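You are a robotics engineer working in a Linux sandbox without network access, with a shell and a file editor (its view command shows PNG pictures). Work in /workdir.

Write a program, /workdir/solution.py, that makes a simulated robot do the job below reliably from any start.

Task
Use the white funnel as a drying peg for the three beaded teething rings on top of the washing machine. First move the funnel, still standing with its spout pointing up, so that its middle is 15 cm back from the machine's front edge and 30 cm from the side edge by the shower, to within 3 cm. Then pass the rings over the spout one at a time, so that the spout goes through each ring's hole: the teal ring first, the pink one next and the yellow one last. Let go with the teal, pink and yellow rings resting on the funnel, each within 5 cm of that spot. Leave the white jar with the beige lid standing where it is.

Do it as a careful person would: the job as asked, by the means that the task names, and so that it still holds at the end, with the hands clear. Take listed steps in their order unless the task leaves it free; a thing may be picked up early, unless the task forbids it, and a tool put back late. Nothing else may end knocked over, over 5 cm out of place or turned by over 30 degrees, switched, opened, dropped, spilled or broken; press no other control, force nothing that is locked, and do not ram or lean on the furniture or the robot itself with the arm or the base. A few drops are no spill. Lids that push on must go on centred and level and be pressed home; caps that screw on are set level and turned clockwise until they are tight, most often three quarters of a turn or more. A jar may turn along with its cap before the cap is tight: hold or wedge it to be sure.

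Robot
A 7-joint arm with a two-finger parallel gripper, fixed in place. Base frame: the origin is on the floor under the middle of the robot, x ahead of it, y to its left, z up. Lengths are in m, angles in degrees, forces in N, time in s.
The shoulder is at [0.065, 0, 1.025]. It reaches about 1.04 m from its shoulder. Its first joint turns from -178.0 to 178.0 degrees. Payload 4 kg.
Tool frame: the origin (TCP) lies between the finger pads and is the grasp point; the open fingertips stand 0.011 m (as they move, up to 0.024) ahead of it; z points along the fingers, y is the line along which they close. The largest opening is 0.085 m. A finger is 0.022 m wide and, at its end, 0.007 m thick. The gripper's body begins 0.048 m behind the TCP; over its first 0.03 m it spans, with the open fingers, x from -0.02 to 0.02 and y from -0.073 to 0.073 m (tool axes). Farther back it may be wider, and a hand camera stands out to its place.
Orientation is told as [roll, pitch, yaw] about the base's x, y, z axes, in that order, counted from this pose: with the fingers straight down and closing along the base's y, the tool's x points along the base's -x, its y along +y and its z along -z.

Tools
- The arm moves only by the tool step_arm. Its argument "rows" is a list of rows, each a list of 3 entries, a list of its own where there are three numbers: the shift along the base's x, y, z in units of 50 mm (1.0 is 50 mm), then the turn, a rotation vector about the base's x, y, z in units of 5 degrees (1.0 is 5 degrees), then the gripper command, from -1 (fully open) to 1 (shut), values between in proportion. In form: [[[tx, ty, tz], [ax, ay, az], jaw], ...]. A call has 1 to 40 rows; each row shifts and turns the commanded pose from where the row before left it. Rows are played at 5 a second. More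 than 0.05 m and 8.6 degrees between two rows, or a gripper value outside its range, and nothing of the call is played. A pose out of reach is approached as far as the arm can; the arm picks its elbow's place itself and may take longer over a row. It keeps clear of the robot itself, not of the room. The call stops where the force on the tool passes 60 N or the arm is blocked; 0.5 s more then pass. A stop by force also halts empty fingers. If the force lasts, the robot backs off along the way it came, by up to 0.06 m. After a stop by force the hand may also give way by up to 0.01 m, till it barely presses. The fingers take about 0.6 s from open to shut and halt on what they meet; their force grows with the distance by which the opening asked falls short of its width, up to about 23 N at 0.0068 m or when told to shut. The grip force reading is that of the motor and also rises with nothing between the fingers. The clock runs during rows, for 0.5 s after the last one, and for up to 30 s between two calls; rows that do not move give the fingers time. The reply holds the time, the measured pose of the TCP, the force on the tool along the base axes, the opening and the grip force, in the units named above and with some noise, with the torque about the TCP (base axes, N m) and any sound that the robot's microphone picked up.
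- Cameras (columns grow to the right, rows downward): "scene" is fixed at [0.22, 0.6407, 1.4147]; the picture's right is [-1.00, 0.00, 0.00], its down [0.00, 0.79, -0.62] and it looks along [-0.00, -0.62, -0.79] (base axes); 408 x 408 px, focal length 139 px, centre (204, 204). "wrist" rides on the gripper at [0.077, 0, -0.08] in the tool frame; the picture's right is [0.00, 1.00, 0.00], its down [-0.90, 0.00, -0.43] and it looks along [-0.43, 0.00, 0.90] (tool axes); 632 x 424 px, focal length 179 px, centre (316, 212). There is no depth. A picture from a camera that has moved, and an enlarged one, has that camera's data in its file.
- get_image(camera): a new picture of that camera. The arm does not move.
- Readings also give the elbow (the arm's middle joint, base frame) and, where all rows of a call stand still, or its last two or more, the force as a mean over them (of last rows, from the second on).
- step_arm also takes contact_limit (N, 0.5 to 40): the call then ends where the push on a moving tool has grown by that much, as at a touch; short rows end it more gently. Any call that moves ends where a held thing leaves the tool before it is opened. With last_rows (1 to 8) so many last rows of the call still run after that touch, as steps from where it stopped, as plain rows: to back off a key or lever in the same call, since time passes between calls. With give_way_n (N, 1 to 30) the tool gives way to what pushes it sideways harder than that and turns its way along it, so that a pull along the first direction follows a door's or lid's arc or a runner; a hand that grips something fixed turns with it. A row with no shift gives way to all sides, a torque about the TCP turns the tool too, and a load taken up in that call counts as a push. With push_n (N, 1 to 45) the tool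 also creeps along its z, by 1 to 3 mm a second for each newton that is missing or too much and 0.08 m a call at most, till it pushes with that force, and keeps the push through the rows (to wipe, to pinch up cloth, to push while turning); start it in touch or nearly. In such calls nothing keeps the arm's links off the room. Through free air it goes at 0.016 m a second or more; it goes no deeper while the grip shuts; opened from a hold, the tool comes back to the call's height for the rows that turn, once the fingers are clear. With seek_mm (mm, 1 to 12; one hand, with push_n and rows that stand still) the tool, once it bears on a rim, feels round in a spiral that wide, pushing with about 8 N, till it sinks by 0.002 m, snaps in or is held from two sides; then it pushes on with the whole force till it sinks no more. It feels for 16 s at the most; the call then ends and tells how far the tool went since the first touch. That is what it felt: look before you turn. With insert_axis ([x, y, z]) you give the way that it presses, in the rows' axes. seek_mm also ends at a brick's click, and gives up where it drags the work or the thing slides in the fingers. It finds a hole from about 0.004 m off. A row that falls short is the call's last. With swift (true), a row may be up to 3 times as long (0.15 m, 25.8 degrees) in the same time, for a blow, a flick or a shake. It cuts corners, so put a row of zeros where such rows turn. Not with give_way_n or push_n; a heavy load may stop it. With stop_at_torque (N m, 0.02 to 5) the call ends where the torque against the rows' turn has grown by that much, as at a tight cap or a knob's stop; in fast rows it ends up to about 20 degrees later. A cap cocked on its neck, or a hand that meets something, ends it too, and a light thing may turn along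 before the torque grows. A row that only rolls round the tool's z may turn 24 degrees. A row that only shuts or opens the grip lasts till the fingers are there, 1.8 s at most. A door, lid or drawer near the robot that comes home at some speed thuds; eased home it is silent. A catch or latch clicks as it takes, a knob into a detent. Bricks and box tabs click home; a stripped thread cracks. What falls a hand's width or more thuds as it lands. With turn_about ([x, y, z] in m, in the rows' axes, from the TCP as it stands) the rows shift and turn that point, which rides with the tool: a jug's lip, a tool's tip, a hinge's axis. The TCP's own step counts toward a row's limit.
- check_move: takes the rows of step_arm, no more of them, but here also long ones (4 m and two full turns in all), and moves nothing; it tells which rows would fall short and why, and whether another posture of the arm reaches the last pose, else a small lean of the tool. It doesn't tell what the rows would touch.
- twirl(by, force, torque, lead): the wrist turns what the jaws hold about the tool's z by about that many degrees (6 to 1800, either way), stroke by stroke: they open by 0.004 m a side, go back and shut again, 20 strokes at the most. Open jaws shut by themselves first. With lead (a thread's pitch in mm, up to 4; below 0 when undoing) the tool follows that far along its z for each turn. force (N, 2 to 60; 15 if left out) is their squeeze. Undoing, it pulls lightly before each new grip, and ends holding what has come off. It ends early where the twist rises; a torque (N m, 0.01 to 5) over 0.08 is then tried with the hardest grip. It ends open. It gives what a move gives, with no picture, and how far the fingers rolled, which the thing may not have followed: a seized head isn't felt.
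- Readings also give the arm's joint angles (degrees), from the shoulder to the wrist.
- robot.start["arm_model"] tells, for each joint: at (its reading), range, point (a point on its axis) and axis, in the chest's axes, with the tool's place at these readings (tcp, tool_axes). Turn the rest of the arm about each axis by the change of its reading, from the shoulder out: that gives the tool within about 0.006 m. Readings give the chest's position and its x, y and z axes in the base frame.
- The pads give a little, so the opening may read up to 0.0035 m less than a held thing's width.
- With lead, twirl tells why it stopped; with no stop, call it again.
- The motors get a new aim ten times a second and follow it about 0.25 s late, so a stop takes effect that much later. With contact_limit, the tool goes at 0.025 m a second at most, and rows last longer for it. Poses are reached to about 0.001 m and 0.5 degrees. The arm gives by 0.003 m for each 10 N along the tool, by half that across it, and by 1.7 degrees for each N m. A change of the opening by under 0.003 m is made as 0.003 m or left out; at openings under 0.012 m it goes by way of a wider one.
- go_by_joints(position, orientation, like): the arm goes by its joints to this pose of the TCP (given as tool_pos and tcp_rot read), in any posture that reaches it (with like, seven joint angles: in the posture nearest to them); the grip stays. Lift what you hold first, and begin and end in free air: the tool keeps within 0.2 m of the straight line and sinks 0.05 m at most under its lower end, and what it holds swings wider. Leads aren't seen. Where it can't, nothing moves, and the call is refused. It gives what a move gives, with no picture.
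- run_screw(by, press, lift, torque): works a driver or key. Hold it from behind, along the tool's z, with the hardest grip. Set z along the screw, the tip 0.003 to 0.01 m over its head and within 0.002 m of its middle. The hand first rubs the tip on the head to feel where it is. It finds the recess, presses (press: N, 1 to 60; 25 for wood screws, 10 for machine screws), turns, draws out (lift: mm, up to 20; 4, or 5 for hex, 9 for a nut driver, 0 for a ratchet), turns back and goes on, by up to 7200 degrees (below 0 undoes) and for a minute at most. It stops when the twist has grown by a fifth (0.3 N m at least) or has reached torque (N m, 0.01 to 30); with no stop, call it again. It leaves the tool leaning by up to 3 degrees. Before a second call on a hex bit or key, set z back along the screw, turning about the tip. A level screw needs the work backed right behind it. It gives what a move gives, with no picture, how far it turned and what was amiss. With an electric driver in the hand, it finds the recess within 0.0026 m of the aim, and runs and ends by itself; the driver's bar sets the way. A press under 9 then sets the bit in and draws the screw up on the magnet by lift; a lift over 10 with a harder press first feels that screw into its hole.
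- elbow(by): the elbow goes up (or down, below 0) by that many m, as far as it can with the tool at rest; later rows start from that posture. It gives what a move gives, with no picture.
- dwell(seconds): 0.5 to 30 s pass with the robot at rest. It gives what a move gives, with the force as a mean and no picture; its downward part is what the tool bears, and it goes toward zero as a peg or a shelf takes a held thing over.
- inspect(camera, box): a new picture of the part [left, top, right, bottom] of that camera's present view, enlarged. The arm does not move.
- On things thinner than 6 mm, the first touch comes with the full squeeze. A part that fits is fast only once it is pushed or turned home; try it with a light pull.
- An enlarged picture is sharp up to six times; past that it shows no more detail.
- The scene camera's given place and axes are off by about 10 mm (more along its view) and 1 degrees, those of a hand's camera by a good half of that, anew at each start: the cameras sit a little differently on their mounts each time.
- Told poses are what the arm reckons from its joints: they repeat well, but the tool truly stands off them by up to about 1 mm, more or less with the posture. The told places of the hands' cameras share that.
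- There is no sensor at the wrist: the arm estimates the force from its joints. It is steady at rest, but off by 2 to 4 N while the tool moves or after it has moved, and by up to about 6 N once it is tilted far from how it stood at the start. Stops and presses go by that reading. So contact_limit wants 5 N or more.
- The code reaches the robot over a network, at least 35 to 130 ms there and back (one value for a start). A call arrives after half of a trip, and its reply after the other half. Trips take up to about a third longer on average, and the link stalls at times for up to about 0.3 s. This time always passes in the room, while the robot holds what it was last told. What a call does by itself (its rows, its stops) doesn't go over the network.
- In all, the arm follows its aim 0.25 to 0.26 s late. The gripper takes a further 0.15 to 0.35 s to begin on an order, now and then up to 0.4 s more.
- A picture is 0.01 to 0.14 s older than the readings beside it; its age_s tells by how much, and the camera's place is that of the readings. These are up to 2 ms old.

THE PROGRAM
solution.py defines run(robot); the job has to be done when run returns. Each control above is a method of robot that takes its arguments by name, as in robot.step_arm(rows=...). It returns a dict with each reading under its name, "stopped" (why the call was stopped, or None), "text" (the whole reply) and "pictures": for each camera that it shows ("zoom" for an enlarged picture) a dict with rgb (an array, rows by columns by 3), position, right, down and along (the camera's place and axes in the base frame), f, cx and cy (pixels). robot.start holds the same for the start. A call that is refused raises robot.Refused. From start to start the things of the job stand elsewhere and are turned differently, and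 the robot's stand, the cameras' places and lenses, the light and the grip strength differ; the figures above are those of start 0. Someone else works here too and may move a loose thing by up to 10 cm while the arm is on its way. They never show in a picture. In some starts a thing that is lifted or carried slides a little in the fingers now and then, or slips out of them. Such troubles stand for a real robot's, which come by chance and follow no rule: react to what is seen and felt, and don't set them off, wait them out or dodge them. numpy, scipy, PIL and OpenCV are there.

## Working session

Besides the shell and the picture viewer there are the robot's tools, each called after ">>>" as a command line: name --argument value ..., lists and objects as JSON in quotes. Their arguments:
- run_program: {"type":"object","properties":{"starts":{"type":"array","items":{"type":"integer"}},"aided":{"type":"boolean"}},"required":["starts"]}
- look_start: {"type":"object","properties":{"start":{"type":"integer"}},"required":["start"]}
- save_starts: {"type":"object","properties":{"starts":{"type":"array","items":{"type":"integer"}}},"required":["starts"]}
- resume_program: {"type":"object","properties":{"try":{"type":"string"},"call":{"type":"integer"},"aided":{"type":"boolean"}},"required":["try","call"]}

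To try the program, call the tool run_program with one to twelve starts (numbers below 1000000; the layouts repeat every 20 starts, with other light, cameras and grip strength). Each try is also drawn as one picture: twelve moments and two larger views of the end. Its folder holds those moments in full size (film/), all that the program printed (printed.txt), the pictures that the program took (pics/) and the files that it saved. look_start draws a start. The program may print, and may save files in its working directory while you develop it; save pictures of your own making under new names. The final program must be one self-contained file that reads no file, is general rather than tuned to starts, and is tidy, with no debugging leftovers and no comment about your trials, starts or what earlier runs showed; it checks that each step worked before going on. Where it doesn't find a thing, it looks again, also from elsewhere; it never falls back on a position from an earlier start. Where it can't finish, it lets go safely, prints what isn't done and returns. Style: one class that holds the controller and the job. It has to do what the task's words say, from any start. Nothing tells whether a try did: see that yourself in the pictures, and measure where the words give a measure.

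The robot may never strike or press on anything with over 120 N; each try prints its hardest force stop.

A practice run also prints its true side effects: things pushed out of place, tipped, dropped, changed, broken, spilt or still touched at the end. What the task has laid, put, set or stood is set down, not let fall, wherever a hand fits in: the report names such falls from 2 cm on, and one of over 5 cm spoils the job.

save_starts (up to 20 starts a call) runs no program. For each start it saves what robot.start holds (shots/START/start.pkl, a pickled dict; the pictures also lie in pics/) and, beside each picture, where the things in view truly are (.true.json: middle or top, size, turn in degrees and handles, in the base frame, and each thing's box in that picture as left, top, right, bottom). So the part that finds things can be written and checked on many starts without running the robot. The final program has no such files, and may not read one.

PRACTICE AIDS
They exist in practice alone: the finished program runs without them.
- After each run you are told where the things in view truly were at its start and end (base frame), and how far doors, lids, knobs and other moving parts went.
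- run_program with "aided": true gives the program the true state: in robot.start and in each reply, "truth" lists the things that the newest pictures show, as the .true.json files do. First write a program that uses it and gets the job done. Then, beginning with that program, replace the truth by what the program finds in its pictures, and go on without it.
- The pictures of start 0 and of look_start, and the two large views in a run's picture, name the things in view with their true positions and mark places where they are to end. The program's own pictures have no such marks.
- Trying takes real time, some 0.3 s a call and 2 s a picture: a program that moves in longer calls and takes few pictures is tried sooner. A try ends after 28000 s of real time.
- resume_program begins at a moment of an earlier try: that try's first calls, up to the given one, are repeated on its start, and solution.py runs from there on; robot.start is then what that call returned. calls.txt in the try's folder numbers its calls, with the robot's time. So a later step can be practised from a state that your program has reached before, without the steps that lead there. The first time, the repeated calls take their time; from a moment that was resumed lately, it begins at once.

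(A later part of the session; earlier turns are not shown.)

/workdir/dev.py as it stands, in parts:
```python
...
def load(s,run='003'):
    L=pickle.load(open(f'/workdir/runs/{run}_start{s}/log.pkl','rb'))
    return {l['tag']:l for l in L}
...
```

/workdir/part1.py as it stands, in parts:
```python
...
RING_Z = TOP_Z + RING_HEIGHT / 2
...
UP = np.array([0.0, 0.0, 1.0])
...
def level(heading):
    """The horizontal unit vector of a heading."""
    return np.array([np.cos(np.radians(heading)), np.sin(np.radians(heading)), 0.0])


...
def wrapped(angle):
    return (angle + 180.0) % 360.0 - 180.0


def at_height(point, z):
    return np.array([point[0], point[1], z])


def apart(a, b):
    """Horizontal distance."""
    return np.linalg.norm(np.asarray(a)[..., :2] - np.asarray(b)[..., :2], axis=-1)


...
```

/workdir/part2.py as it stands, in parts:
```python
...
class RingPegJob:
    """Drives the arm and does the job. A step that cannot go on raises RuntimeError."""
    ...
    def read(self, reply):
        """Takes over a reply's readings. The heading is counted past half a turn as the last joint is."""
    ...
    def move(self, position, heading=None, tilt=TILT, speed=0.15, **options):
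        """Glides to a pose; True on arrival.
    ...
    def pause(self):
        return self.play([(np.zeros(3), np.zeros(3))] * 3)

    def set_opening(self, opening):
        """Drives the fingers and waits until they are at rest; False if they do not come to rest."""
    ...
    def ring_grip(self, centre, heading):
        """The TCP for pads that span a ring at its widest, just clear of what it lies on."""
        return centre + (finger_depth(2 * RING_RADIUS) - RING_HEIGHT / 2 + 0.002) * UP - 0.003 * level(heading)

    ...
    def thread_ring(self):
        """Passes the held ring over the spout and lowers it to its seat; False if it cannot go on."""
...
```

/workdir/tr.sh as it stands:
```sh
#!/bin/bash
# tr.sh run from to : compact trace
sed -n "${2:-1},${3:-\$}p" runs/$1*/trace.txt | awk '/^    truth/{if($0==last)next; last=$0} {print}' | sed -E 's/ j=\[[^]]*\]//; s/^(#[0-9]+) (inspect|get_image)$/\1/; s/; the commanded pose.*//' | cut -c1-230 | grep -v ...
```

View /workdir/runs/027_start307/film.png

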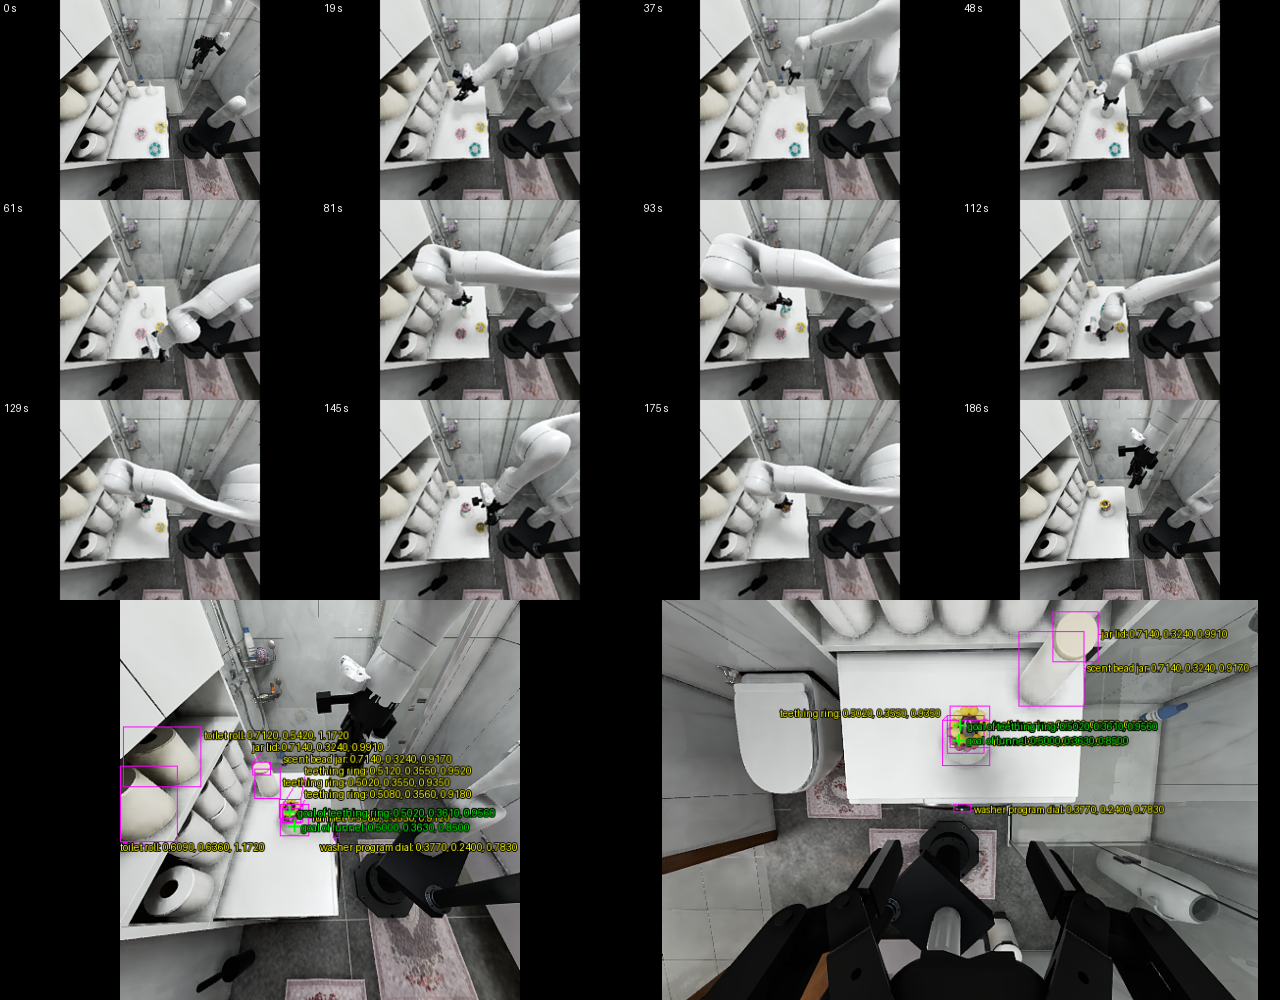

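```bash
cd /workdir && ./tr.sh 027_start307 76 260 | grep -vE '^(note_|best_h|tip_over|survey|carry)' | cut -c1-170
```

```text
spot_spout([0.4996, 0.3597, 0.975], 0.012) -> [0.4993, 0.3594, 0.975]
fit_ring(teal, [0.4703, 0.4026, 1.0024], [-0.8352, -0.55, 0.0016], 0.6652) -> {centre=[0.471, 0.4018, 1.0007] normal=[-0.0095, 0.0202, 0.9998] n=(251, 259) s=0.6811}
#50 t=81.4 n=5 [0.497, 0.3631, 1.0156] [0.1, 20.1, 123.4] F[-1.3, 1.7, 0.7] w=0.0439 g=28.5  
fit_ring(teal, [0.4986, 0.3606, 1.0029], [-0.8352, -0.55, 0.0016], 0.6652) -> {centre=[0.4991, 0.3597, 1.0005] normal=[-0.0071, 0.0093, 0.9999] n=(261, 269) s=0.6871}
#52 t=84.2 n=7c [0.4967, 0.3622, 0.9775] [0.1, 20.2, 123.5] F[-1.8, 0.5, 0.5] w=0.0439 g=28.0  
fit_ring(teal, [0.4984, 0.3597, 0.9648], [-0.8342, -0.5514, 0.0016], 0.6652) -> {centre=[0.4994, 0.3586, 0.9633] normal=[-0.0064, 0.0225, 0.9997] n=(239, 239) s=0.6823}
#54 t=87.5 n=7c [0.4972, 0.3634, 0.9405] [-0.2, 19.6, 123.3] F[0.2, 1.4, 1.4] w=0.0635 g=32.5  
thread_ring() -> True
#55 t=88.9 n=3 [0.4971, 0.363, 0.9403] [-0.2, 19.6, 123.3] F[-0.2, 1.2, 1.4] w=0.0851 g=0.0  
#56 t=90.1 n=3 [0.4971, 0.363, 0.9404] [-0.2, 19.6, 123.3] F[-0.3, 1.2, 1.5] w=0.0851 g=0.1  
#57 t=91.7 n=5 [0.4974, 0.3629, 1.0377] [-0.2, 19.6, 123.3] F[-0.3, 0.4, 0.4] w=0.0851 g=0.1  
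#58 t=92.9 n=3 [0.4741, 0.3972, 1.0463] [0.2, 20.2, 123.3] F[0.5, 0.6, -0.1] w=0.0851 g=0.0  
spot_spout([0.4993, 0.3594, 0.975], 0.04) -> [0.4999, 0.3594, 0.975]
fit_ring(teal, [0.4999, 0.3594, 0.918]) -> {centre=[0.4989, 0.3607, 0.9213] normal=[-0.0537, 0.051, 0.9973] n=(389, 389) s=1}
ring_is_seated(teal) -> True
#60 t=98.3 n=22 [0.3913, 0.254, 1.1802] [0.1, 20.2, -135.7] F[-0.3, 0.1, -0.4] w=0.0851 g=0.2  
spot_funnel() -> ([0.4996, 0.3583, 0.975], 1.047)
#62 t=100.6 n=0 [0.3938, 0.4811, 1.0563] [0.2, 20.0, -124.5] F[0.1, 0.2, 0.5] w=0.0851 g=0.1  
#63 t=101.7 n=2 [0.3941, 0.4795, 1.0374] [-0.3, 20.1, -124.2] F[-1.5, 1.8, -0.3] w=0.0851 g=0.0  
fit_ring(pink, [0.4054, 0.4968, 0.8585]) -> {centre=[0.4062, 0.4973, 0.8616] normal=[-0.0191, -0.0095, 0.9998] n=(298, 298) s=1}
#66 t=103.1 n=2 [0.4054, 0.4951, 1.0375] [0.2, 19.9, -124.4] F[-1.1, 0.9, -0.8] w=0.0851 g=0.1  
#67 t=105.3 n=8 [0.404, 0.4947, 0.9012] [0.2, 19.9, -124.5] F[-0.4, 0.2, 1.0] w=0.0851 g=0.1  
fit_ring(pink, [0.4062, 0.4973, 0.8585]) -> {centre=[0.4062, 0.4977, 0.8607] normal=[-0.0085, -0.004, 1.0] n=(288, 288) s=1}
#69 t=106.8 n=3 [0.404, 0.4948, 0.889] [-0.4, 20.0, -124.6] F[1.0, -0.8, 0.9] w=0.0851 g=0.0  
#70 t=108.4 n=4c [0.4046, 0.4966, 0.8712] [0.2, 19.9, -124.4] F[-0.1, -0.1, 1.4] w=0.0851 g=0.0  
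#71 t=110.0 n=3 [0.4051, 0.4964, 0.8724] [0.3, 20.0, -124.4] F[0.4, -0.3, 3.8] w=0.0616 g=3.3  
#72 t=111.6 n=2 [0.4038, 0.4946, 0.8747] [-0.1, 20.2, -124.3] F[-0.1, -1.4, 3.1] w=0.0455 g=27.5  
#73 t=112.8 n=3 [0.4039, 0.4945, 0.875] [-0.1, 20.2, -124.2] F[-0.2, -0.5, 3.5] w=0.0445 g=29.7  
#74 t=114.0 n=3 [0.4039, 0.4945, 0.875] [-0.1, 20.2, -124.2] F[-1.0, -1.2, 4.0] w=0.0445 g=30.0  
#75 t=115.7 n=5 [0.4048, 0.4949, 0.9057] [-0.1, 20.1, -124.7] F[1.1, 0.4, -1.6] w=0.0445 g=29.5  
pick_ring(pink) -> True
fit_ring(pink, [0.4065, 0.4974, 0.893], [0.8225, -0.5688, -0.0016], 0.6742) -> {centre=[0.4044, 0.4945, 0.8914] normal=[0.0718, -0.0646, 0.9953] n=(221, 228) s=0.6874}
#77 t=121.3 n=24 [0.4364, 0.454, 0.9052] [0.0, 19.8, 123.6] F[-2.0, 1.7, 0.2] w=0.0445 g=29.2  
#78 t=123.0 n=5 [0.4365, 0.4544, 1.0163] [0.0, 19.8, 123.6] F[-1.1, 0.5, 0.3] w=0.0445 g=29.4  
#79 t=124.4 n=4 [0.4688, 0.4035, 1.0155] [0.0, 20.3, 123.6] F[-1.4, 1.9, -1.0] w=0.0445 g=29.6  
spot_spout([0.4996, 0.3583, 0.975], 0.012) -> [0.5002, 0.3589, 0.975]
spot_ring(teal) -> ([0.5002, 0.3589, 0.918], 0.9321)
see_top_ring() -> True
fit_ring(pink, [0.4705, 0.401, 1.0028], [-0.8329, -0.5534, 0.0], 0.6742) -> {centre=[0.4689, 0.4041, 0.9999] normal=[-0.0841, -0.0398, 0.9957] n=(250, 268) s=0.6885}
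#83 t=126.6 n=5 [0.5003, 0.3583, 1.0154] [0.1, 19.8, 123.6] F[-0.6, 1.1, 0.9] w=0.0445 g=29.3  
fit_ring(pink, [0.502, 0.3558, 1.0027], [-0.8332, -0.5529, 0.0016], 0.6742) -> {centre=[0.4999, 0.3597, 0.9995] normal=[-0.065, -0.0597, 0.9961] n=(250, 269) s=0.6928}
#85 t=129.3 n=7c [0.5009, 0.3577, 0.9787] [0.1, 19.9, 123.6] F[-0.1, 0.6, 1.4] w=0.0445 g=29.7  
fit_ring(pink, [0.5026, 0.3552, 0.966], [-0.8332, -0.5529, 0.0016], 0.6742) -> {centre=[0.5008, 0.3585, 0.9642] normal=[-0.0687, -0.0335, 0.9971] n=(199, 202) s=0.686}
#87 t=131.4 n=5c [0.5002, 0.3586, 0.9572] [0.0, 20.4, 123.6] F[-0.7, -0.5, 0.6] w=0.0439 g=29.2  
thread_ring() -> True
#88 t=133.0 n=3 [0.5003, 0.3586, 0.9573] [0.0, 20.3, 123.6] F[-0.5, -0.4, 0.7] w=0.0851 g=0.0  
#89 t=134.2 n=3 [0.5003, 0.3586, 0.9573] [0.0, 20.3, 123.6] F[-0.5, -0.6, 0.8] w=0.0851 g=0.0  
#90 t=135.6 n=4 [0.5001, 0.3582, 1.0373] [-0.1, 20.3, 123.5] F[-1.3, 0.0, -0.4] w=0.0851 g=0.0  
#91 t=136.8 n=3 [0.4746, 0.3967, 1.0463] [-0.1, 19.9, 123.6] F[0.1, -1.0, 0.1] w=0.0851 g=0.0  
spot_spout([0.5002, 0.3589, 0.975], 0.04) -> [0.4999, 0.3592, 0.975]
fit_ring(pink, [0.4999, 0.3592, 0.935]) -> {centre=[0.4992, 0.3595, 0.9381] normal=[-0.0452, 0.0414, 0.9981] n=(299, 299) s=1}
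ring_is_seated(pink) -> True
#93 t=142.2 n=22 [0.3917, 0.2547, 1.1804] [0.0, 20.2, -135.9] F[0.3, 0.5, -0.3] w=0.0851 g=0.1  
spot_funnel() -> ([0.4996, 0.3583, 0.975], 0.8848)
#95 t=145.5 n=0 [0.3266, 0.3569, 1.0565] [-0.1, 20.0, -126.2] F[0.9, 0.0, 1.0] w=0.0851 g=0.2  
#96 t=146.5 n=2 [0.3267, 0.3573, 1.0378] [-0.1, 20.0, -126.2] F[0.4, 0.6, 1.1] w=0.0851 g=0.0  
fit_ring(yellow, [0.3386, 0.3732, 0.8585]) -> {centre=[0.338, 0.3732, 0.8609] normal=[-0.0175, -0.0105, 0.9998] n=(275, 275) s=1}
#99 t=147.9 n=2 [0.3372, 0.3705, 1.0366] [-0.1, 20.0, -126.2] F[1.0, 0.4, -0.1] w=0.0851 g=0.1  
#100 t=150.1 n=8 [0.3355, 0.3706, 0.9011] [0.4, 19.9, -126.0] F[-1.0, -0.4, 2.1] w=0.0851 g=0.1  
fit_ring(yellow, [0.338, 0.3732, 0.8585]) -> {centre=[0.338, 0.3732, 0.8603] normal=[-0.0122, -0.0058, 0.9999] n=(240, 240) s=1}
#102 t=151.4 n=2 [0.3361, 0.3702, 0.8891] [-0.1, 20.0, -126.2] F[-0.8, 0.2, 1.1] w=0.0851 g=0.1  
#103 t=152.9 n=4c [0.3366, 0.3714, 0.8709] [-0.1, 20.0, -126.2] F[-0.2, 0.1, 1.7] w=0.0851 g=0.0  
#104 t=154.6 n=3 [0.3368, 0.3717, 0.8726] [-0.1, 20.1, -126.2] F[-0.1, 0.0, 3.9] w=0.0619 g=4.4  
#105 t=156.1 n=2 [0.3359, 0.3702, 0.8749] [-0.1, 20.1, -126.2] F[-0.2, -0.9, 2.8] w=0.0455 g=27.7  
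#106 t=157.3 n=3 [0.3356, 0.3705, 0.8752] [0.0, 20.2, -126.2] F[0.4, -0.5, 2.2] w=0.0439 g=31.3  
#107 t=158.5 n=3 [0.3356, 0.3705, 0.8752] [0.0, 20.2, -126.2] F[0.5, 0.0, 2.5] w=0.0439 g=30.7  
#108 t=160.1 n=5 [0.3372, 0.3712, 0.9048] [0.1, 19.8, -126.2] F[0.7, 0.8, -0.5] w=0.0439 g=31.2  
pick_ring(yellow) -> True
fit_ring(yellow, [0.339, 0.3736, 0.8921], [0.8066, -0.5911, 0.0016], 0.6652) -> {centre=[0.3366, 0.3706, 0.8897] normal=[0.0219, -0.0028, 0.9998] n=(195, 195) s=0.6801}
#110 t=165.8 n=24 [0.4357, 0.4533, 0.9048] [-0.2, 20.1, 123.3] F[0.4, 0.9, 0.4] w=0.0439 g=31.0  
#111 t=167.4 n=5 [0.4358, 0.4531, 1.0157] [0.2, 20.1, 123.5] F[-0.4, 1.3, -0.5] w=0.0439 g=31.4  
#112 t=168.8 n=4 [0.4693, 0.4043, 1.0152] [0.1, 19.8, 123.5] F[-0.8, 0.5, 0.2] w=0.0439 g=30.4  
spot_spout([0.4996, 0.3583, 0.975], 0.012) -> [0.4999, 0.3595, 0.975]
spot_ring(pink) -> ([0.5009, 0.3575, 0.935], 0.9384)
see_top_ring() -> True
fit_ring(yellow, [0.471, 0.4018, 1.0025], [-0.8342, -0.5514, 0.0016], 0.6652) -> {centre=[0.469, 0.4047, 0.9996] normal=[-0.0248, -0.0337, 0.9991] n=(250, 268) s=0.6858}
#116 t=171.1 n=5 [0.5006, 0.3597, 1.016] [0.0, 20.1, 123.5] F[-0.5, 1.2, 0.3] w=0.0439 g=30.8  
fit_ring(yellow, [0.5023, 0.3572, 1.0033], [-0.8339, -0.5519, -0.0], 0.6652) -> {centre=[0.5004, 0.3604, 0.9999] normal=[-0.0365, -0.0225, 0.9991] n=(248, 255) s=0.6838}
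#118 t=173.8 n=7c [0.4997, 0.359, 0.9786] [0.0, 20.1, 123.5] F[-1.1, -1.6, 0.4] w=0.0439 g=30.5  
fit_ring(yellow, [0.5014, 0.3565, 0.9659], [-0.8339, -0.5519, -0.0], 0.6652) -> {centre=[0.5001, 0.3592, 0.9641] normal=[-0.0422, 0.0067, 0.9991] n=(163, 163) s=0.6756}
#120 t=175.1 n=2c [0.5, 0.3588, 0.9743] [0.0, 20.1, 123.5] F[-0.7, 0.0, 1.4] w=0.0439 g=30.7  
thread_ring() -> True
#121 t=177.1 n=3 [0.4995, 0.359, 0.9748] [0.2, 19.7, 123.5] F[-0.4, -0.4, 0.5] w=0.0851 g=0.1  
#122 t=178.3 n=3 [0.4995, 0.359, 0.9748] [0.2, 19.7, 123.5] F[-0.2, -0.6, 0.4] w=0.0851 g=0.0  
#123 t=179.8 n=4 [0.5002, 0.3585, 1.0365] [-0.3, 19.6, 123.4] F[-0.5, -0.2, 0.3] w=0.0851 g=0.2  
#124 t=181.0 n=3 [0.4737, 0.3974, 1.0474] [0.0, 20.3, 123.4] F[-0.2, 0.9, 1.9] w=0.0851 g=0.0  
spot_spout([0.4999, 0.3595, 0.975], 0.04) -> [0.508, 0.3547, 0.975]
fit_ring(yellow, [0.508, 0.3547, 0.952]) -> {centre=[0.5125, 0.3542, 0.9542] normal=[0.006, -0.0183, 0.9998] n=(361, 361) s=1}
ring_is_seated(yellow) -> True
#126 t=186.3 n=22 [0.3918, 0.2541, 1.1798] [0.0, 19.9, -136.0] F[0.0, 0.0, -0.1] w=0.0851 g=0.1  
spot_funnel() -> ([0.5088, 0.3546, 0.975], 0.8573)
```

```bash
cd /workdir && cat pp.py | head -30; ls runs/027_start307/pics | tail -12; ls runs/027_start307/film; export OMP_NUM_THREADS=1 OPENBLAS_NUM_THREADS=1; python3 pp.py v/a.png 2 1 027_start307:117 027_start307:119 027_start307:125 027_start307:92
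```

```text
"""pp.py run out cols scale call... : montage of the pictures taken at the given call numbers"""
import sys,glob,re,os
from PIL import Image, ImageDraw
def pictures(run):
    d=glob.glob(f'/workdir/runs/{run}*')[0]
    calls=[int(l.split()[0]) for l in open(d+'/calls.txt') if l.split()[-1] in('inspect','get_image')]
    f=[x for x in sorted(glob.glob(d+'/pics/*.png'),key=lambda x:int(os.path.basename(x).split('_')[0])) if not os.path.basename(x).startswith('000')]
    return dict(zip(calls,f))
if __name__=='__main__':
    out,cols,scale=sys.argv[1],int(sys.argv[2]),float(sys.argv[3])
    ims=[]
    for a in sys.argv[4:]:
        if ':' in a: run,a=a.split(':'); P=pictures(run)
        im=Image.open(P[int(a)]).convert('RGB'); im=im.resize((int(632*scale),int(424*scale)),Image.LANCZOS); ImageDraw.Draw(im).text((3,3),f'{run} #{a}',fill=(255,0,0)); ims.append(im)
    w,h=ims[0].size
    M=Image.new('RGB',(w*cols,h*-(-len(ims)//cols)))
    for i,im in enumerate(ims): M.paste(im,(i%cols*w,i//cols*h))
    M.save(out)
137_zoom.json
137_zoom.png
138_zoom.json
138_zoom.png
140_zoom.json
140_zoom.png
142_zoom.json
142_zoom.png
149_zoom.json
149_zoom.png
152_zoom.json
152_zoom.png
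00_0s.png
01_19s.png
02_37s.png
03_48s.png
04_61s.png
05_81s.png
06_93s.png
07_112s.png
08_129s.png
09_145s.png
10_175s.png
11_186s.png
```

View /workdir/v/a.png

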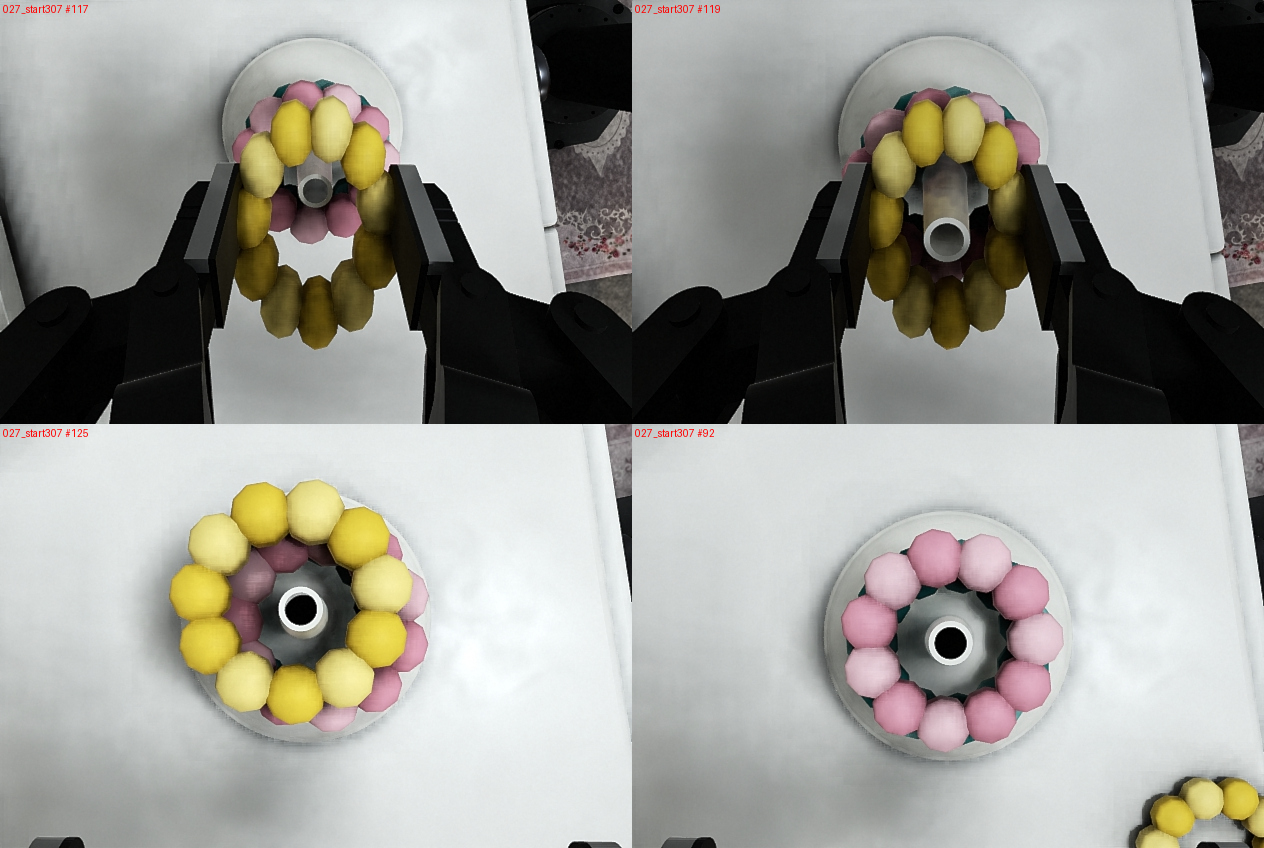

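```bash
cd /workdir && cat > t24.py <<'E'
import glob,re,sys,numpy as np
rows=[]
for f in sorted(glob.glob('runs/*/trace.txt')):
    if int(f[5:8])<int(sys.argv[1]): continue
    L=open(f).read().split('\n')
    for i,l in enumerate(L):
        if l.startswith('thread_ring() -> True'):
            prev=[x for x in L[:i] if re.match(r'#\d+ t',x)][-1]
            held=[x for x in L[:i] if x.startswith('fit_ring')][-1]
            nxt=[x for x in L[i:i+14] if x.startswith('spot_spout')]
            fr=[x for x in L[i:i+16] if x.startswith('fit_ring')]
            if not nxt or not fr or 'None' in nxt[0] or 'None' in fr[0]: print(f,i,'??'); continue
            a,b=[np.array(eval(x)) for x in re.findall(r'\[.*?\]',nxt[0])]
            c=np.array(eval(re.search(r'centre=(\[.*?\])',fr[0])[1]))
            rows.append((np.linalg.norm(a-b),np.linalg.norm((c-b)[:2]),f[5:-10],fr[0][9:13],re.search(r'w=\S+ g=\S+',prev)[0],prev.split()[0]))
print(len(rows))
for r in sorted(rows,reverse=True)[:14]: print('%.4f %.4f'%r[:2],*r[2:])
print()
for r in sorted(rows,key=lambda r:-r[1])[:10]: print('%.4f %.4f'%r[:2],*r[2:])
for c in ('teal','pink','yell'):
    w=np.array([float(r[4].split()[0][2:]) for r in rows if r[3]==c]); print(c,len(w),(w>0.055).sum())
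E
python3 t24.py 13; ls runs | cut -c1-3 | uniq -c | tr '\n' ' '
```

```text
140
0.0094 0.0045 027_start307 yell w=0.0439 g=30.7 #120
0.0037 0.0006 013_start41 teal w=0.0589 g=8.5 #83
0.0029 0.0010 013_start52 teal w=0.058 g=6.2 #81
0.0015 0.0020 020_start102 teal w=0.0672 g=39.7 #62
0.0012 0.0007 020_start102 yell w=0.046 g=34.3 #129
0.0011 0.0009 014_start33 teal w=0.0637 g=42.1 #50
0.0010 0.0028 020_start108 teal w=0.0716 g=33.3 #78
0.0010 0.0014 020_start100 teal w=0.066 g=24.8 #51
0.0009 0.0009 021_start126 teal w=0.0633 g=20.1 #54
0.0009 0.0031 020_start110 teal w=0.0728 g=37.7 #63
0.0008 0.0009 013_start52 pink w=0.0576 g=4.3 #145
0.0007 0.0024 013_start41 pink w=0.0583 g=8.1 #145
0.0007 0.0006 014_start35 pink w=0.0468 g=23.6 #108
0.0007 0.0010 014_start6 teal w=0.064 g=22.7 #58

0.0094 0.0045 027_start307 yell w=0.0439 g=30.7 #120
0.0003 0.0039 027_start357 teal w=0.064 g=43.2 #52
0.0003 0.0038 021_start124 teal w=0.072 g=40.1 #58
0.0009 0.0031 020_start110 teal w=0.0728 g=37.7 #63
0.0010 0.0028 020_start108 teal w=0.0716 g=33.3 #78
0.0003 0.0028 020_start104 teal w=0.0705 g=29.6 #79
0.0003 0.0027 021_start112 teal w=0.071 g=20.9 #52
0.0003 0.0027 027_start328 teal w=0.0715 g=36.5 #62
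0.0006 0.0026 014_start35 teal w=0.0728 g=29.3 #74
0.0001 0.0026 014_start43 teal w=0.0712 g=39.0 #50
teal 47 46
pink 47 5
yell 46 3
      1 002      12 003       1 004       1 005       1 006       1 007       1 008       1 009       6 010      12 011       6 012       6 013       6 014       1 015       1 016       1 017       1 018       1 019      12 020      12 021      12 027 
```

```bash
cd /workdir && cat > solution.py <<'E'
def run(robot):
    def show(tag):
        r = robot.get_image(camera="wrist")
        print(tag, [(t['name'][:4], t['centre'], t.get('turn'), t.get('tilt')) for t in r['truth'] if t['name'] in ('funnel', 'teething ring')])
    def step(rows):
        r = robot.step_arm(rows=rows); print(r['tool_pos'], r['width'], r['wrist_force'], r.get('sound'))
    z = [0, 0, 0]
    show('start')
    step([[z, z, -1]] * 3); show('opened')
    step([[z, z, -1]] * 3); show('waited')
    step([[[0, 0, s * 1.244], z, -1] for s in (0.1464, 0.3536, 0.3536, 0.1464, 0)]); show('risen')
    step([[[-0.53 * s, 0.78 * s, 0.22 * s], z, -1] for s in (0.5, 0.5, 0)]); show('hover')
E
sed -n 118,126p runs/027_start307/calls.txt
```

```text
118 173.8 s step_arm
119 173.9 s inspect
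120 175.1 s step_arm
121 177.1 s step_arm
122 178.3 s step_arm
123 179.8 s step_arm
124 181.0 s step_arm
125 181.1 s inspect
126 186.3 s step_arm
```

>>> resume_program --try "027_start307" --call 120 --aided true

```text
start 307: the program ran to its end; ended at 182 s after 9 calls; force stops 0; side effects: none; picture: runs/028_start307/film.png
truly, at the start (base frame, m): funnel middle [0.651, 0.183, 0.912], turned -141.0 degrees; washer top top [0.5, 0.363, 0.85], turned -45.0 degrees; teething ring middle [0.271, 0.493, 0.858], turned 129.0 degrees; teething ring middle [0.406, 0.498, 0.858], turned -78.0 degrees; teething ring middle [0.338, 0.373, 0.858], turned 157.0 degrees; scent bead jar middle [0.714, 0.324, 0.917], turned -38.0 degrees; washer temperature button middle [0.484, 0.156, 0.758], slid to -0.0 (shut 0.0, open 0.003); washer program dial middle [0.377, 0.24, 0.783], turned to 0.0 degrees (shut 0.0, open 310.0); washer start button middle [0.564, 0.076, 0.758], slid to -0.0 (shut 0.0, open 0.003)
truly, at the end (base frame, m): funnel middle [0.545, 0.332, 0.912], turned -94.0 degrees; washer top top [0.5, 0.363, 0.85], turned -45.0 degrees; teething ring middle [0.549, 0.333, 0.918], turned 14.0 degrees; teething ring middle [0.547, 0.332, 0.936], turned -165.0 degrees; teething ring middle [0.552, 0.326, 0.952], turned 95.0 degrees; scent bead jar middle [0.714, 0.324, 0.917], turned -38.0 degrees; jar lid middle [0.714, 0.324, 0.991], turned -38.0 degrees; toilet roll middle [0.615, 0.629, 1.027], turned -41.0 degrees; toilet roll middle [0.702, 0.552, 1.027], turned 53.0 degrees; toilet roll middle [0.697, 0.55, 0.929], turned 6.0 degrees; toilet roll middle [0.609, 0.636, 1.172], turned -72.0 degrees; toilet roll middle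 [0.618, 0.636, 0.929], turned -88.0 degrees; toilet roll middle [0.712, 0.542, 1.172], turned -25.0 degrees; toilet roll middle [0.78, 0.466, 1.027], turned 147.0 degrees; washer program dial middle [0.377, 0.24, 0.783], turned to 0.0 degrees (shut 0.0, open 310.0); toilet roll middle [0.778, 0.467, 0.929], turned 100.0 degrees
truly, parts that move: washer temperature button slides from 0 (shut) to 3 (open) mm: -0 at the start, -0 to -0 on the way, -0 at the end; washer program dial turns from 0 (shut) to 310 (open) degrees: 0 at the start, 0 to 0 on the way, 0 at the end; washer start button slides from 0 (shut) to 3 (open) mm: -0 at the start, -0 to -0 on the way, -0 at the end; detergent drawer slides from 0 (shut) to 170 (open) mm: 0 at the start, 0 to 0 on the way, 0 at the end; washer door turns from 0 (shut) to 125 (open) degrees: 0 at the start, 0 to 0 on the way, 0 at the end
start [('funn', [0.5, 0.36, 0.912], None, 0), ('teet', [0.499, 0.361, 0.918], None, 4), ('teet', [0.499, 0.36, 0.936], None, 4), ('teet', [0.5, 0.36, 0.958], None, 0)]
[0.4998, 0.3592, 0.9746] 0.0851 [-0.8, -0.8, 1.1] None
opened [('funn', [0.545, 0.332, 0.912], None, 0), ('teet', [0.549, 0.333, 0.918], None, 9), ('teet', [0.547, 0.332, 0.936], None, 9), ('teet', [0.552, 0.326, 0.952], None, 9)]
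[0.4998, 0.3592, 0.9745] 0.0851 [-0.7, -0.8, 0.7] None
waited [('funn', [0.545, 0.332, 0.912], None, 0), ('teet', [0.549, 0.333, 0.918], None, 9), ('teet', [0.547, 0.332, 0.936], None, 9), ('teet', [0.552, 0.326, 0.952], None, 9)]
[0.4995, 0.3583, 1.0365] 0.0851 [-0.1, -0.1, 0.5] None
risen [('funn', [0.545, 0.332, 0.912], None, 0), ('teet', [0.549, 0.333, 0.918], None, 9), ('teet', [0.547, 0.332, 0.936], None, 9), ('teet', [0.552, 0.326, 0.952], None, 9)]
[0.4729, 0.3978, 1.0478] 0.0851 [0.3, -0.7, -0.3] None
hover [('funn', [0.545, 0.332, 0.912], None, 0), ('teet', [0.549, 0.333, 0.918], None, 9), ('teet', [0.547, 0.332, 0.936], None, 9), ('teet', [0.552, 0.326, 0.952], None, 9)]
```

```bash
cd /workdir && cat > solution.py <<'E'
def run(robot):
    def show(tag):
        r = robot.get_image(camera="wrist")
        print(tag, [(t['centre'], t.get('tilt')) for t in r['truth'] if t['name'] in ('funnel', 'teething ring')][::3])
    def step(rows):
        r = robot.step_arm(rows=rows); print(r['width'], r['grasp_force'], r['wrist_force'], r['stopped'], end=' ')
    z = [0, 0, 0]
    show('start')
    for w in (0.036, 0.042, 0.046, 0.050, 0.054, 0.058, 0.062, 0.066, 0.07, 0.075, 0.085):
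        step([[z, z, 1 - 2 * w / 0.085]] * 2); show(w)
E
```

```text
(no output)
```

>>> resume_program --try "027_start307" --call 120 --aided true

```text
start 307: the program ran to its end; ended at 191 s after 23 calls; force stops 0; side effects: none; picture: runs/029_start307/film.png
truly, at the start (base frame, m): funnel middle [0.651, 0.183, 0.912], turned -141.0 degrees; washer top top [0.5, 0.363, 0.85], turned -45.0 degrees; teething ring middle [0.271, 0.493, 0.858], turned 129.0 degrees; teething ring middle [0.406, 0.498, 0.858], turned -78.0 degrees; teething ring middle [0.338, 0.373, 0.858], turned 157.0 degrees; scent bead jar middle [0.714, 0.324, 0.917], turned -38.0 degrees; washer temperature button middle [0.484, 0.156, 0.758], slid to -0.0 (shut 0.0, open 0.003); washer program dial middle [0.377, 0.24, 0.783], turned to 0.0 degrees (shut 0.0, open 310.0); washer start button middle [0.564, 0.076, 0.758], slid to -0.0 (shut 0.0, open 0.003)
truly, at the end (base frame, m): funnel middle [0.5, 0.359, 0.912], turned -140.0 degrees; teething ring middle [0.5, 0.359, 0.918], turned -9.0 degrees; teething ring middle [0.502, 0.356, 0.935], turned 174.0 degrees; teething ring middle [0.501, 0.357, 0.952], turned 61.0 degrees; scent bead jar middle [0.714, 0.324, 0.917], turned -38.0 degrees; jar lid middle [0.714, 0.324, 0.991], turned -38.0 degrees; washer program dial middle [0.377, 0.24, 0.783], turned to 0.0 degrees (shut 0.0, open 310.0); toilet roll middle [0.697, 0.55, 0.929], turned 6.0 degrees; toilet roll middle [0.702, 0.552, 1.027], turned 53.0 degrees; toilet roll middle [0.615, 0.629, 1.027], turned -41.0 degrees; toilet roll middle [0.778, 0.467, 0.929], turned 100.0 degrees; toilet roll middle [0.78, 0.466, 1.027], turned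 147.0 degrees; toilet roll middle [0.618, 0.636, 0.929], turned -88.0 degrees; toilet roll middle [0.712, 0.542, 1.172], turned -25.0 degrees; toilet roll middle [0.609, 0.636, 1.172], turned -72.0 degrees; toilet roll middle [0.526, 0.723, 0.929], turned -135.0 degrees
truly, parts that move: washer temperature button slides from 0 (shut) to 3 (open) mm: -0 at the start, -0 to -0 on the way, -0 at the end; washer program dial turns from 0 (shut) to 310 (open) degrees: 0 at the start, 0 to 0 on the way, 0 at the end; washer start button slides from 0 (shut) to 3 (open) mm: -0 at the start, -0 to -0 on the way, -0 at the end
start [([0.5, 0.36, 0.912], 0), ([0.5, 0.36, 0.958], 0)]
0.0439 31.2 [-0.6, -0.1, 1.5] None 0.036 [([0.5, 0.36, 0.912], 0), ([0.5, 0.36, 0.958], 0)]
0.0472 15.6 [-0.5, 0.3, 1.3] None 0.042 [([0.5, 0.36, 0.912], 0), ([0.5, 0.36, 0.958], 1)]
0.05 10.3 [-0.3, 0.5, 1.9] None 0.046 [([0.5, 0.36, 0.912], 0), ([0.499, 0.36, 0.952], 3)]
0.0527 8.2 [-1.1, 0.3, 4.2] None 0.05 [([0.5, 0.36, 0.912], 0), ([0.5, 0.36, 0.952], 2)]
0.0553 3.1 [-0.6, 0.4, 1.0] None 0.054 [([0.5, 0.36, 0.912], 0), ([0.501, 0.358, 0.956], 7)]
0.0596 2.7 [-1.2, 0.0, 3.6] None 0.058 [([0.5, 0.359, 0.912], 0), ([0.501, 0.358, 0.952], 2)]
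0.0628 1.4 [-0.4, -0.1, 0.8] None 0.062 [([0.5, 0.359, 0.912], 0), ([0.501, 0.357, 0.952], 2)]
0.0664 0.0 [-0.4, 0.0, 1.0] None 0.066 [([0.5, 0.359, 0.912], 0), ([0.501, 0.357, 0.952], 2)]
0.0704 0.1 [-0.2, -0.1, 1.1] None 0.07 [([0.5, 0.359, 0.912], 0), ([0.501, 0.357, 0.952], 2)]
0.0756 0.0 [-0.4, -0.1, 1.1] None 0.075 [([0.5, 0.359, 0.912], 0), ([0.501, 0.357, 0.952], 2)]
0.0851 0.0 [-0.4, -0.2, 1.1] None 0.085 [([0.5, 0.359, 0.912], 0), ([0.501, 0.357, 0.952], 2)]
```

```bash
cd /workdir && cat > exp_release.py.txt <<'E'


def run(robot):
    job = RingPegJob.__new__(RingPegJob)
    job.robot = robot; job.held = None; job.opening = 0.0
    job.read(robot.start)
    rng = np.random.default_rng(SEED)
    z = [0, 0, 0]
    def truth():
        r = robot.get_image(camera="wrist")['truth']
        f = [t for t in r if t['name'] == 'funnel'][0]
        g = sorted([t for t in r if t['name'] == 'teething ring'], key=lambda t: t['centre'][2])[-1]
        return np.array(f['centre']), np.array(g['centre']), g, f
    def jaws(ws):
        job.read(robot.step_arm(rows=[[z, z, 1 - 2 * w / 0.085] for w in ws])); job.opening = ws[-1]
    def release(kind):
        w = job.width
        if kind == 'fast': jaws([0.085] * 3)
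        if kind == 'ramp3': jaws(list(np.arange(w - 0.006, 0.072, 0.003)))
        if kind == 'ramp6': jaws(list(np.arange(w - 0.006, 0.072, 0.006)))
        if kind == 'ramp3x2': jaws(list(np.repeat(np.arange(w - 0.006, 0.072, 0.003), 2)))
        job.set_opening(0.085)
    release('ramp3')
    h0 = job.heading
    out = {}
    for i in range(CYCLES):
        kind = KINDS[i % len(KINDS)]
        f, g, _, _ = truth()
        if g[2] < 0.945 or g[2] > 0.96 or apart(f, g) > 0.015: print('ring lost', f, g); break
        h = h0 + rng.uniform(-17, 17)
        job.move(job.ring_grip(g, h) + 0.002 * UP, h, speed=0.06)
        job.opening = 0.06; job.pause(); job.opening = 0.0
        job.move(job.position + 0.004 * UP, h); job.set_opening(0.0)
        job.move(job.position + 0.012 * UP, h, speed=0.05)
        f, g, _, _ = truth()
        job.move(job.position + at_height(f - g, 0.952 + LIFT - g[2]), h, speed=0.05)
        f, g, G, F = truth(); w = job.width
        release(kind)
        f2, g2, G2, F2 = truth()
        key = [k for k in G if 'turn' in k or 'yaw' in k][0]
        out.setdefault(kind, []).append(f"{1000*apart(f,f2):.0f}/{1000*apart(g,g2):.0f}/{abs(wrapped(G2[key]-G[key])):.0f}(w{1000*w:.0f})")
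        job.move(job.position + 0.0 * UP, h)
    for k, v in out.items(): print(k, ' '.join(v))
E
cat part1.py part2.py exp_release.py.txt > solution.py; echo "SEED=1; CYCLES=36; KINDS=['ramp3','ramp6','ramp3x2']; LIFT=0.006" >> solution.py; python3 -c "import solution"; python3 - <<'E'
import json
print([t for t in json.load(open('/workdir/shots/307/pics/000_scene.true.json')) if 'ring' in str(t)][:1] if isinstance(json.load(open('/workdir/shots/307/pics/000_scene.true.json')),list) else list(json.load(open('/workdir/shots/307/pics/000_scene.true.json')).items())[:2])
E
```

```text
[('time_s', 0.0), ('things', [{'name': 'funnel', 'centre': [0.651, 0.183, 0.912], 'size': [0.115, 0.115, 0.125], 'yaw': -141.0, 'tilt': 0, 'foot_top_z': [0.85, 0.975], 'box': [173, 164, 197, 194]}, {'name': 'washer top', 'top': [0.5, 0.363, 0.85], 'size': [0.54, 0.268], 'yaw': -45.0}, {'name': 'teething ring', 'centre': [0.271, 0.493, 0.858], 'size': [0.074, 0.064, 0.017], 'yaw': 129.0, 'tilt': 0, 'foot_top_z': [0.85, 0.867], 'box': [182, 290, 207, 320]}, {'name': 'teething ring', 'centre': [0.406, 0.498, 0.858], 'size': [0.074, 0.064, 0.017], 'yaw': -78.0, 'tilt': 0, 'foot_top_z': [0.85, 0.867], 'box': [153, 261, 176, 284]}, {'name': 'teething ring', 'centre': [0.338, 0.373, 0.858], 'size': [0.074, 0.064, 0.017], 'yaw': 157.0, 'tilt': 0, 'foot_top_z': [0.85, 0.867], 'box': [195, 249, 216, 271]}, {'name': 'scent bead jar', 'centre': [0.714, 0.324, 0.917], 'size': [0.088, 0.086, 0.135], 'yaw': -38.0, 'tilt': 0, 'foot_top_z': [0.85, 0.985], 'box': [137, 172, 163, 202]}, {'name': 'washer temperature button', 'centre': [0.484, 0.156, 0.758], 'handles': [[0.483, 0.155, 0.758]], 'moves': 'slides', 'axis': [0.71, 0.71, 0.0], 'now': -0.0, 'shut_open': [0.0, 0.003]}, {'name': 'washer program dial', 'centre':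 [0.377, 0.24, 0.783], 'handles': [[0.374, 0.237, 0.783]], 'moves': 'turns', 'axis': [0.71, 0.71, 0.0], 'pivot': [0.39, 0.253, 0.783], 'now': 0.0, 'shut_open': [0.0, 310.0], 'box': [217, 230, 223, 242]}, {'name': 'washer start button', 'centre': [0.564, 0.076, 0.758], 'handles': [[0.563, 0.075, 0.758]], 'moves': 'slides', 'axis': [0.71, 0.71, 0.0], 'now': -0.0, 'shut_open': [0.0, 0.003]}])]
```

>>> resume_program --try "027_start307" --call 120 --aided true

```text
start 307: the program ran to its end; ended at 374 s after 164 calls; force stops 1, the hardest at 60 N; side effects: teether was dropped, not set down; picture: runs/030_start307/film.png
truly, at the start (base frame, m): funnel middle [0.651, 0.183, 0.912], turned -141.0 degrees; washer top top [0.5, 0.363, 0.85], turned -45.0 degrees; teething ring middle [0.271, 0.493, 0.858], turned 129.0 degrees; teething ring middle [0.406, 0.498, 0.858], turned -78.0 degrees; teething ring middle [0.338, 0.373, 0.858], turned 157.0 degrees; scent bead jar middle [0.714, 0.324, 0.917], turned -38.0 degrees; washer temperature button middle [0.484, 0.156, 0.758], slid to -0.0 (shut 0.0, open 0.003); washer program dial middle [0.377, 0.24, 0.783], turned to 0.0 degrees (shut 0.0, open 310.0); washer start button middle [0.564, 0.076, 0.758], slid to -0.0 (shut 0.0, open 0.003)
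truly, at the end (base frame, m): funnel middle [0.501, 0.361, 0.912], turned -153.0 degrees; teething ring middle [0.495, 0.359, 0.919], turned -20.0 degrees; teething ring middle [0.494, 0.365, 0.937], turned 174.0 degrees; teething ring middle [0.675, 0.407, 0.858], turned 64.0 degrees; scent bead jar middle [0.714, 0.324, 0.917], turned -38.0 degrees; jar lid middle [0.714, 0.324, 0.991], turned -38.0 degrees; washer program dial middle [0.377, 0.24, 0.783], turned to 0.0 degrees (shut 0.0, open 310.0); toilet roll middle [0.702, 0.552, 1.027], turned 53.0 degrees; toilet roll middle [0.697, 0.55, 0.929], turned 6.0 degrees; toilet roll middle [0.615, 0.629, 1.027], turned -41.0 degrees; toilet roll middle [0.78, 0.466, 1.027], turned 147.0 degrees; toilet roll middle [0.618, 0.636, 0.929], turned -88.0 degrees; toilet roll middle [0.778, 0.467, 0.929], turned 100.0 degrees; toilet roll middle [0.712, 0.542, 1.172], turned -25.0 degrees; toilet roll middle [0.609, 0.636, 1.172], turned -72.0 degrees; toilet roll middle [0.526, 0.723, 0.929], turned -135.0 degrees
truly, parts that move: washer temperature button slides from 0 (shut) to 3 (open) mm: -0 at the start, -0 to -0 on the way, -0 at the end; washer program dial turns from 0 (shut) to 310 (open) degrees: 0 at the start, 0 to 0 on the way, 0 at the end; washer start button slides from 0 (shut) to 3 (open) mm: -0 at the start, -0 to -0 on the way, -0 at the end
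ring lost [0.501 0.361 0.912] [0.494 0.365 0.937]
ramp3 0/1/0(w45) 0/0/2(w45) 6/1/2(w44) 0/1/1(w44)
ramp6 0/1/6(w48) 0/1/3(w50) 0/2/1(w44) 2/12/0(w16)
ramp3x2 2/11/6(w49) 1/1/0(w44) 0/1/0(w44)
```

```bash
cd /workdir && cat > exp_release2.py.txt <<'E'


def run(robot):
    job = RingPegJob.__new__(RingPegJob)
    job.robot = robot; job.held = None; job.opening = 0.0
    job.read(robot.start)
    rng = np.random.default_rng(SEED)
    z = [0, 0, 0]
    home = np.array([0.33, 0.48, RING_Z])
    def truth():
        r = robot.get_image(camera="wrist")['truth']
        g = min([t for t in r if t['name'] == 'teething ring'], key=lambda t: apart(t['centre'], job.position))
        return np.array(g['centre']), g
    def jaws(ws):
        job.read(robot.step_arm(rows=[[z, z, 1 - 2 * w / 0.085] for w in ws])); job.opening = ws[-1]
    def release(kind):
        w = job.width
        if kind == 'fast': jaws([0.085] * 3)
        if kind == 'ramp3': jaws(list(np.arange(w - 0.006, 0.072, 0.003)))
        if kind == 'ramp6': jaws(list(np.arange(w - 0.006, 0.072, 0.006)))
        if kind == 'two': jaws([0.058] * 4 + [0.085])
        if kind == 'ramp3x2': jaws(list(np.repeat(np.arange(w - 0.006, 0.072, 0.003), 2)))
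        job.set_opening(0.085)
    h0 = h = job.heading
    home = at_height(job.position, RING_Z) + 0.02 * level(0)
    out = {}
    for i in range(CYCLES):
        kind = KINDS[i % len(KINDS)]
        if job.width > 0.03:
            g, G = truth()
            job.move(job.position + home + LIFT * UP - g, h, speed=0.05)
            g, G = truth(); w = job.width
            release(kind)
            g2, G2 = truth()
            out.setdefault(kind, []).append(f"{1000*apart(g,g2):.0f}/{abs(wrapped(G2['yaw']-G['yaw'])):.0f}" + ('' if w < 0.048 else f'(w{1000*w:.0f})'))
        else:
            job.set_opening(0.085); print('slip', i)
        g, G = truth()
        if g[2] > 0.862 or apart(g, home) > 0.06: print('ring lost', g); break
        h = h0 + rng.uniform(-17, 17)
        if apart(g, job.position) > 0.008: job.move(job.position + 0.03 * UP, h); job.move(job.ring_grip(g, h) + 0.03 * UP, h)
        job.move(job.ring_grip(g, h), h, speed=0.06)
        job.opening = 0.06; job.pause(); job.opening = 0.0
        job.move(job.position + 0.004 * UP, h); job.set_opening(0.0)
        job.move(job.position + 0.012 * UP, h, speed=0.05)
    for k, v in out.items(): print(k, ' '.join(v))
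E
cat part1.py part2.py exp_release2.py.txt > solution.py; echo "SEED=1; CYCLES=80; KINDS=['fast','ramp3','ramp6','two']; LIFT=0.006" >> solution.py; python3 -c "import solution"
```

```text
(no output)
```

>>> resume_program --try "027_start307" --call 43 --aided true

```text
start 307: the program ran to its end; ended at 1190 s after 1049 calls; force stops 0; side effects: teether is still touched; picture: runs/031_start307/film.png
truly, at the start (base frame, m): funnel middle [0.651, 0.183, 0.912], turned -141.0 degrees; washer top top [0.5, 0.363, 0.85], turned -45.0 degrees; teething ring middle [0.271, 0.493, 0.858], turned 129.0 degrees; teething ring middle [0.406, 0.498, 0.858], turned -78.0 degrees; teething ring middle [0.338, 0.373, 0.858], turned 157.0 degrees; scent bead jar middle [0.714, 0.324, 0.917], turned -38.0 degrees; washer temperature button middle [0.484, 0.156, 0.758], slid to -0.0 (shut 0.0, open 0.003); washer program dial middle [0.377, 0.24, 0.783], turned to 0.0 degrees (shut 0.0, open 310.0); washer start button middle [0.564, 0.076, 0.758], slid to -0.0 (shut 0.0, open 0.003)
truly, at the end (base frame, m): funnel middle [0.499, 0.36, 0.912], turned -140.0 degrees; washer top top [0.5, 0.363, 0.85], turned -45.0 degrees; teething ring middle [0.291, 0.491, 0.871], turned 140.0 degrees; teething ring middle [0.406, 0.498, 0.858], turned -78.0 degrees; teething ring middle [0.338, 0.373, 0.858], turned 157.0 degrees; scent bead jar middle [0.714, 0.324, 0.917], turned -38.0 degrees; toilet roll middle [0.526, 0.723, 0.929], turned -135.0 degrees; toilet roll middle [0.618, 0.636, 0.929], turned -88.0 degrees; toilet roll middle [0.615, 0.629, 1.027], turned -41.0 degrees; toilet roll middle [0.697, 0.55, 0.929], turned 6.0 degrees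; toilet roll middle [0.702, 0.552, 1.027], turned 53.0 degrees
truly, parts that move: washer temperature button slides from 0 (shut) to 3 (open) mm: -0 at the start, -0 to -0 on the way, -0 at the end; washer program dial turns from 0 (shut) to 310 (open) degrees: 0 at the start, 0 to 0 on the way, 0 at the end; washer start button slides from 0 (shut) to 3 (open) mm: -0 at the start, -0 to -0 on the way, -0 at the end; detergent drawer slides from 0 (shut) to 170 (open) mm: 0 at the start, 0 to 0 on the way, 0 at the end
fast 0/1 0/1 0/1 0/1 0/1 1/0 0/1 0/0 1/0 0/0 0/0 0/0 0/1 0/0 0/1 1/0 0/1 1/0 1/1 0/1
ramp3 0/0 4/15(w50) 1/0 1/0 1/0 1/1 1/1 0/0 0/2 2/0(w51) 0/1 0/12(w49) 1/14(w49) 3/11(w50) 1/2(w50) 1/1 1/0 0/0 0/1 3/13(w50)
ramp6 0/0 0/1 1/1 1/0 0/1 0/1 0/1 0/1(w51) 0/1 1/0 1/0 0/1 2/8(w49) 0/0 5/11(w50) 0/1 0/1 0/0 0/0 0/1
two 0/1(w50) 0/1 1/3(w50) 0/1 0/0 1/1 0/0 0/0 0/0 0/0 1/0 1/0 1/1 1/6(w50) 1/1 4/9(w50) 0/0 0/1(w50) 1/0 1/0
```

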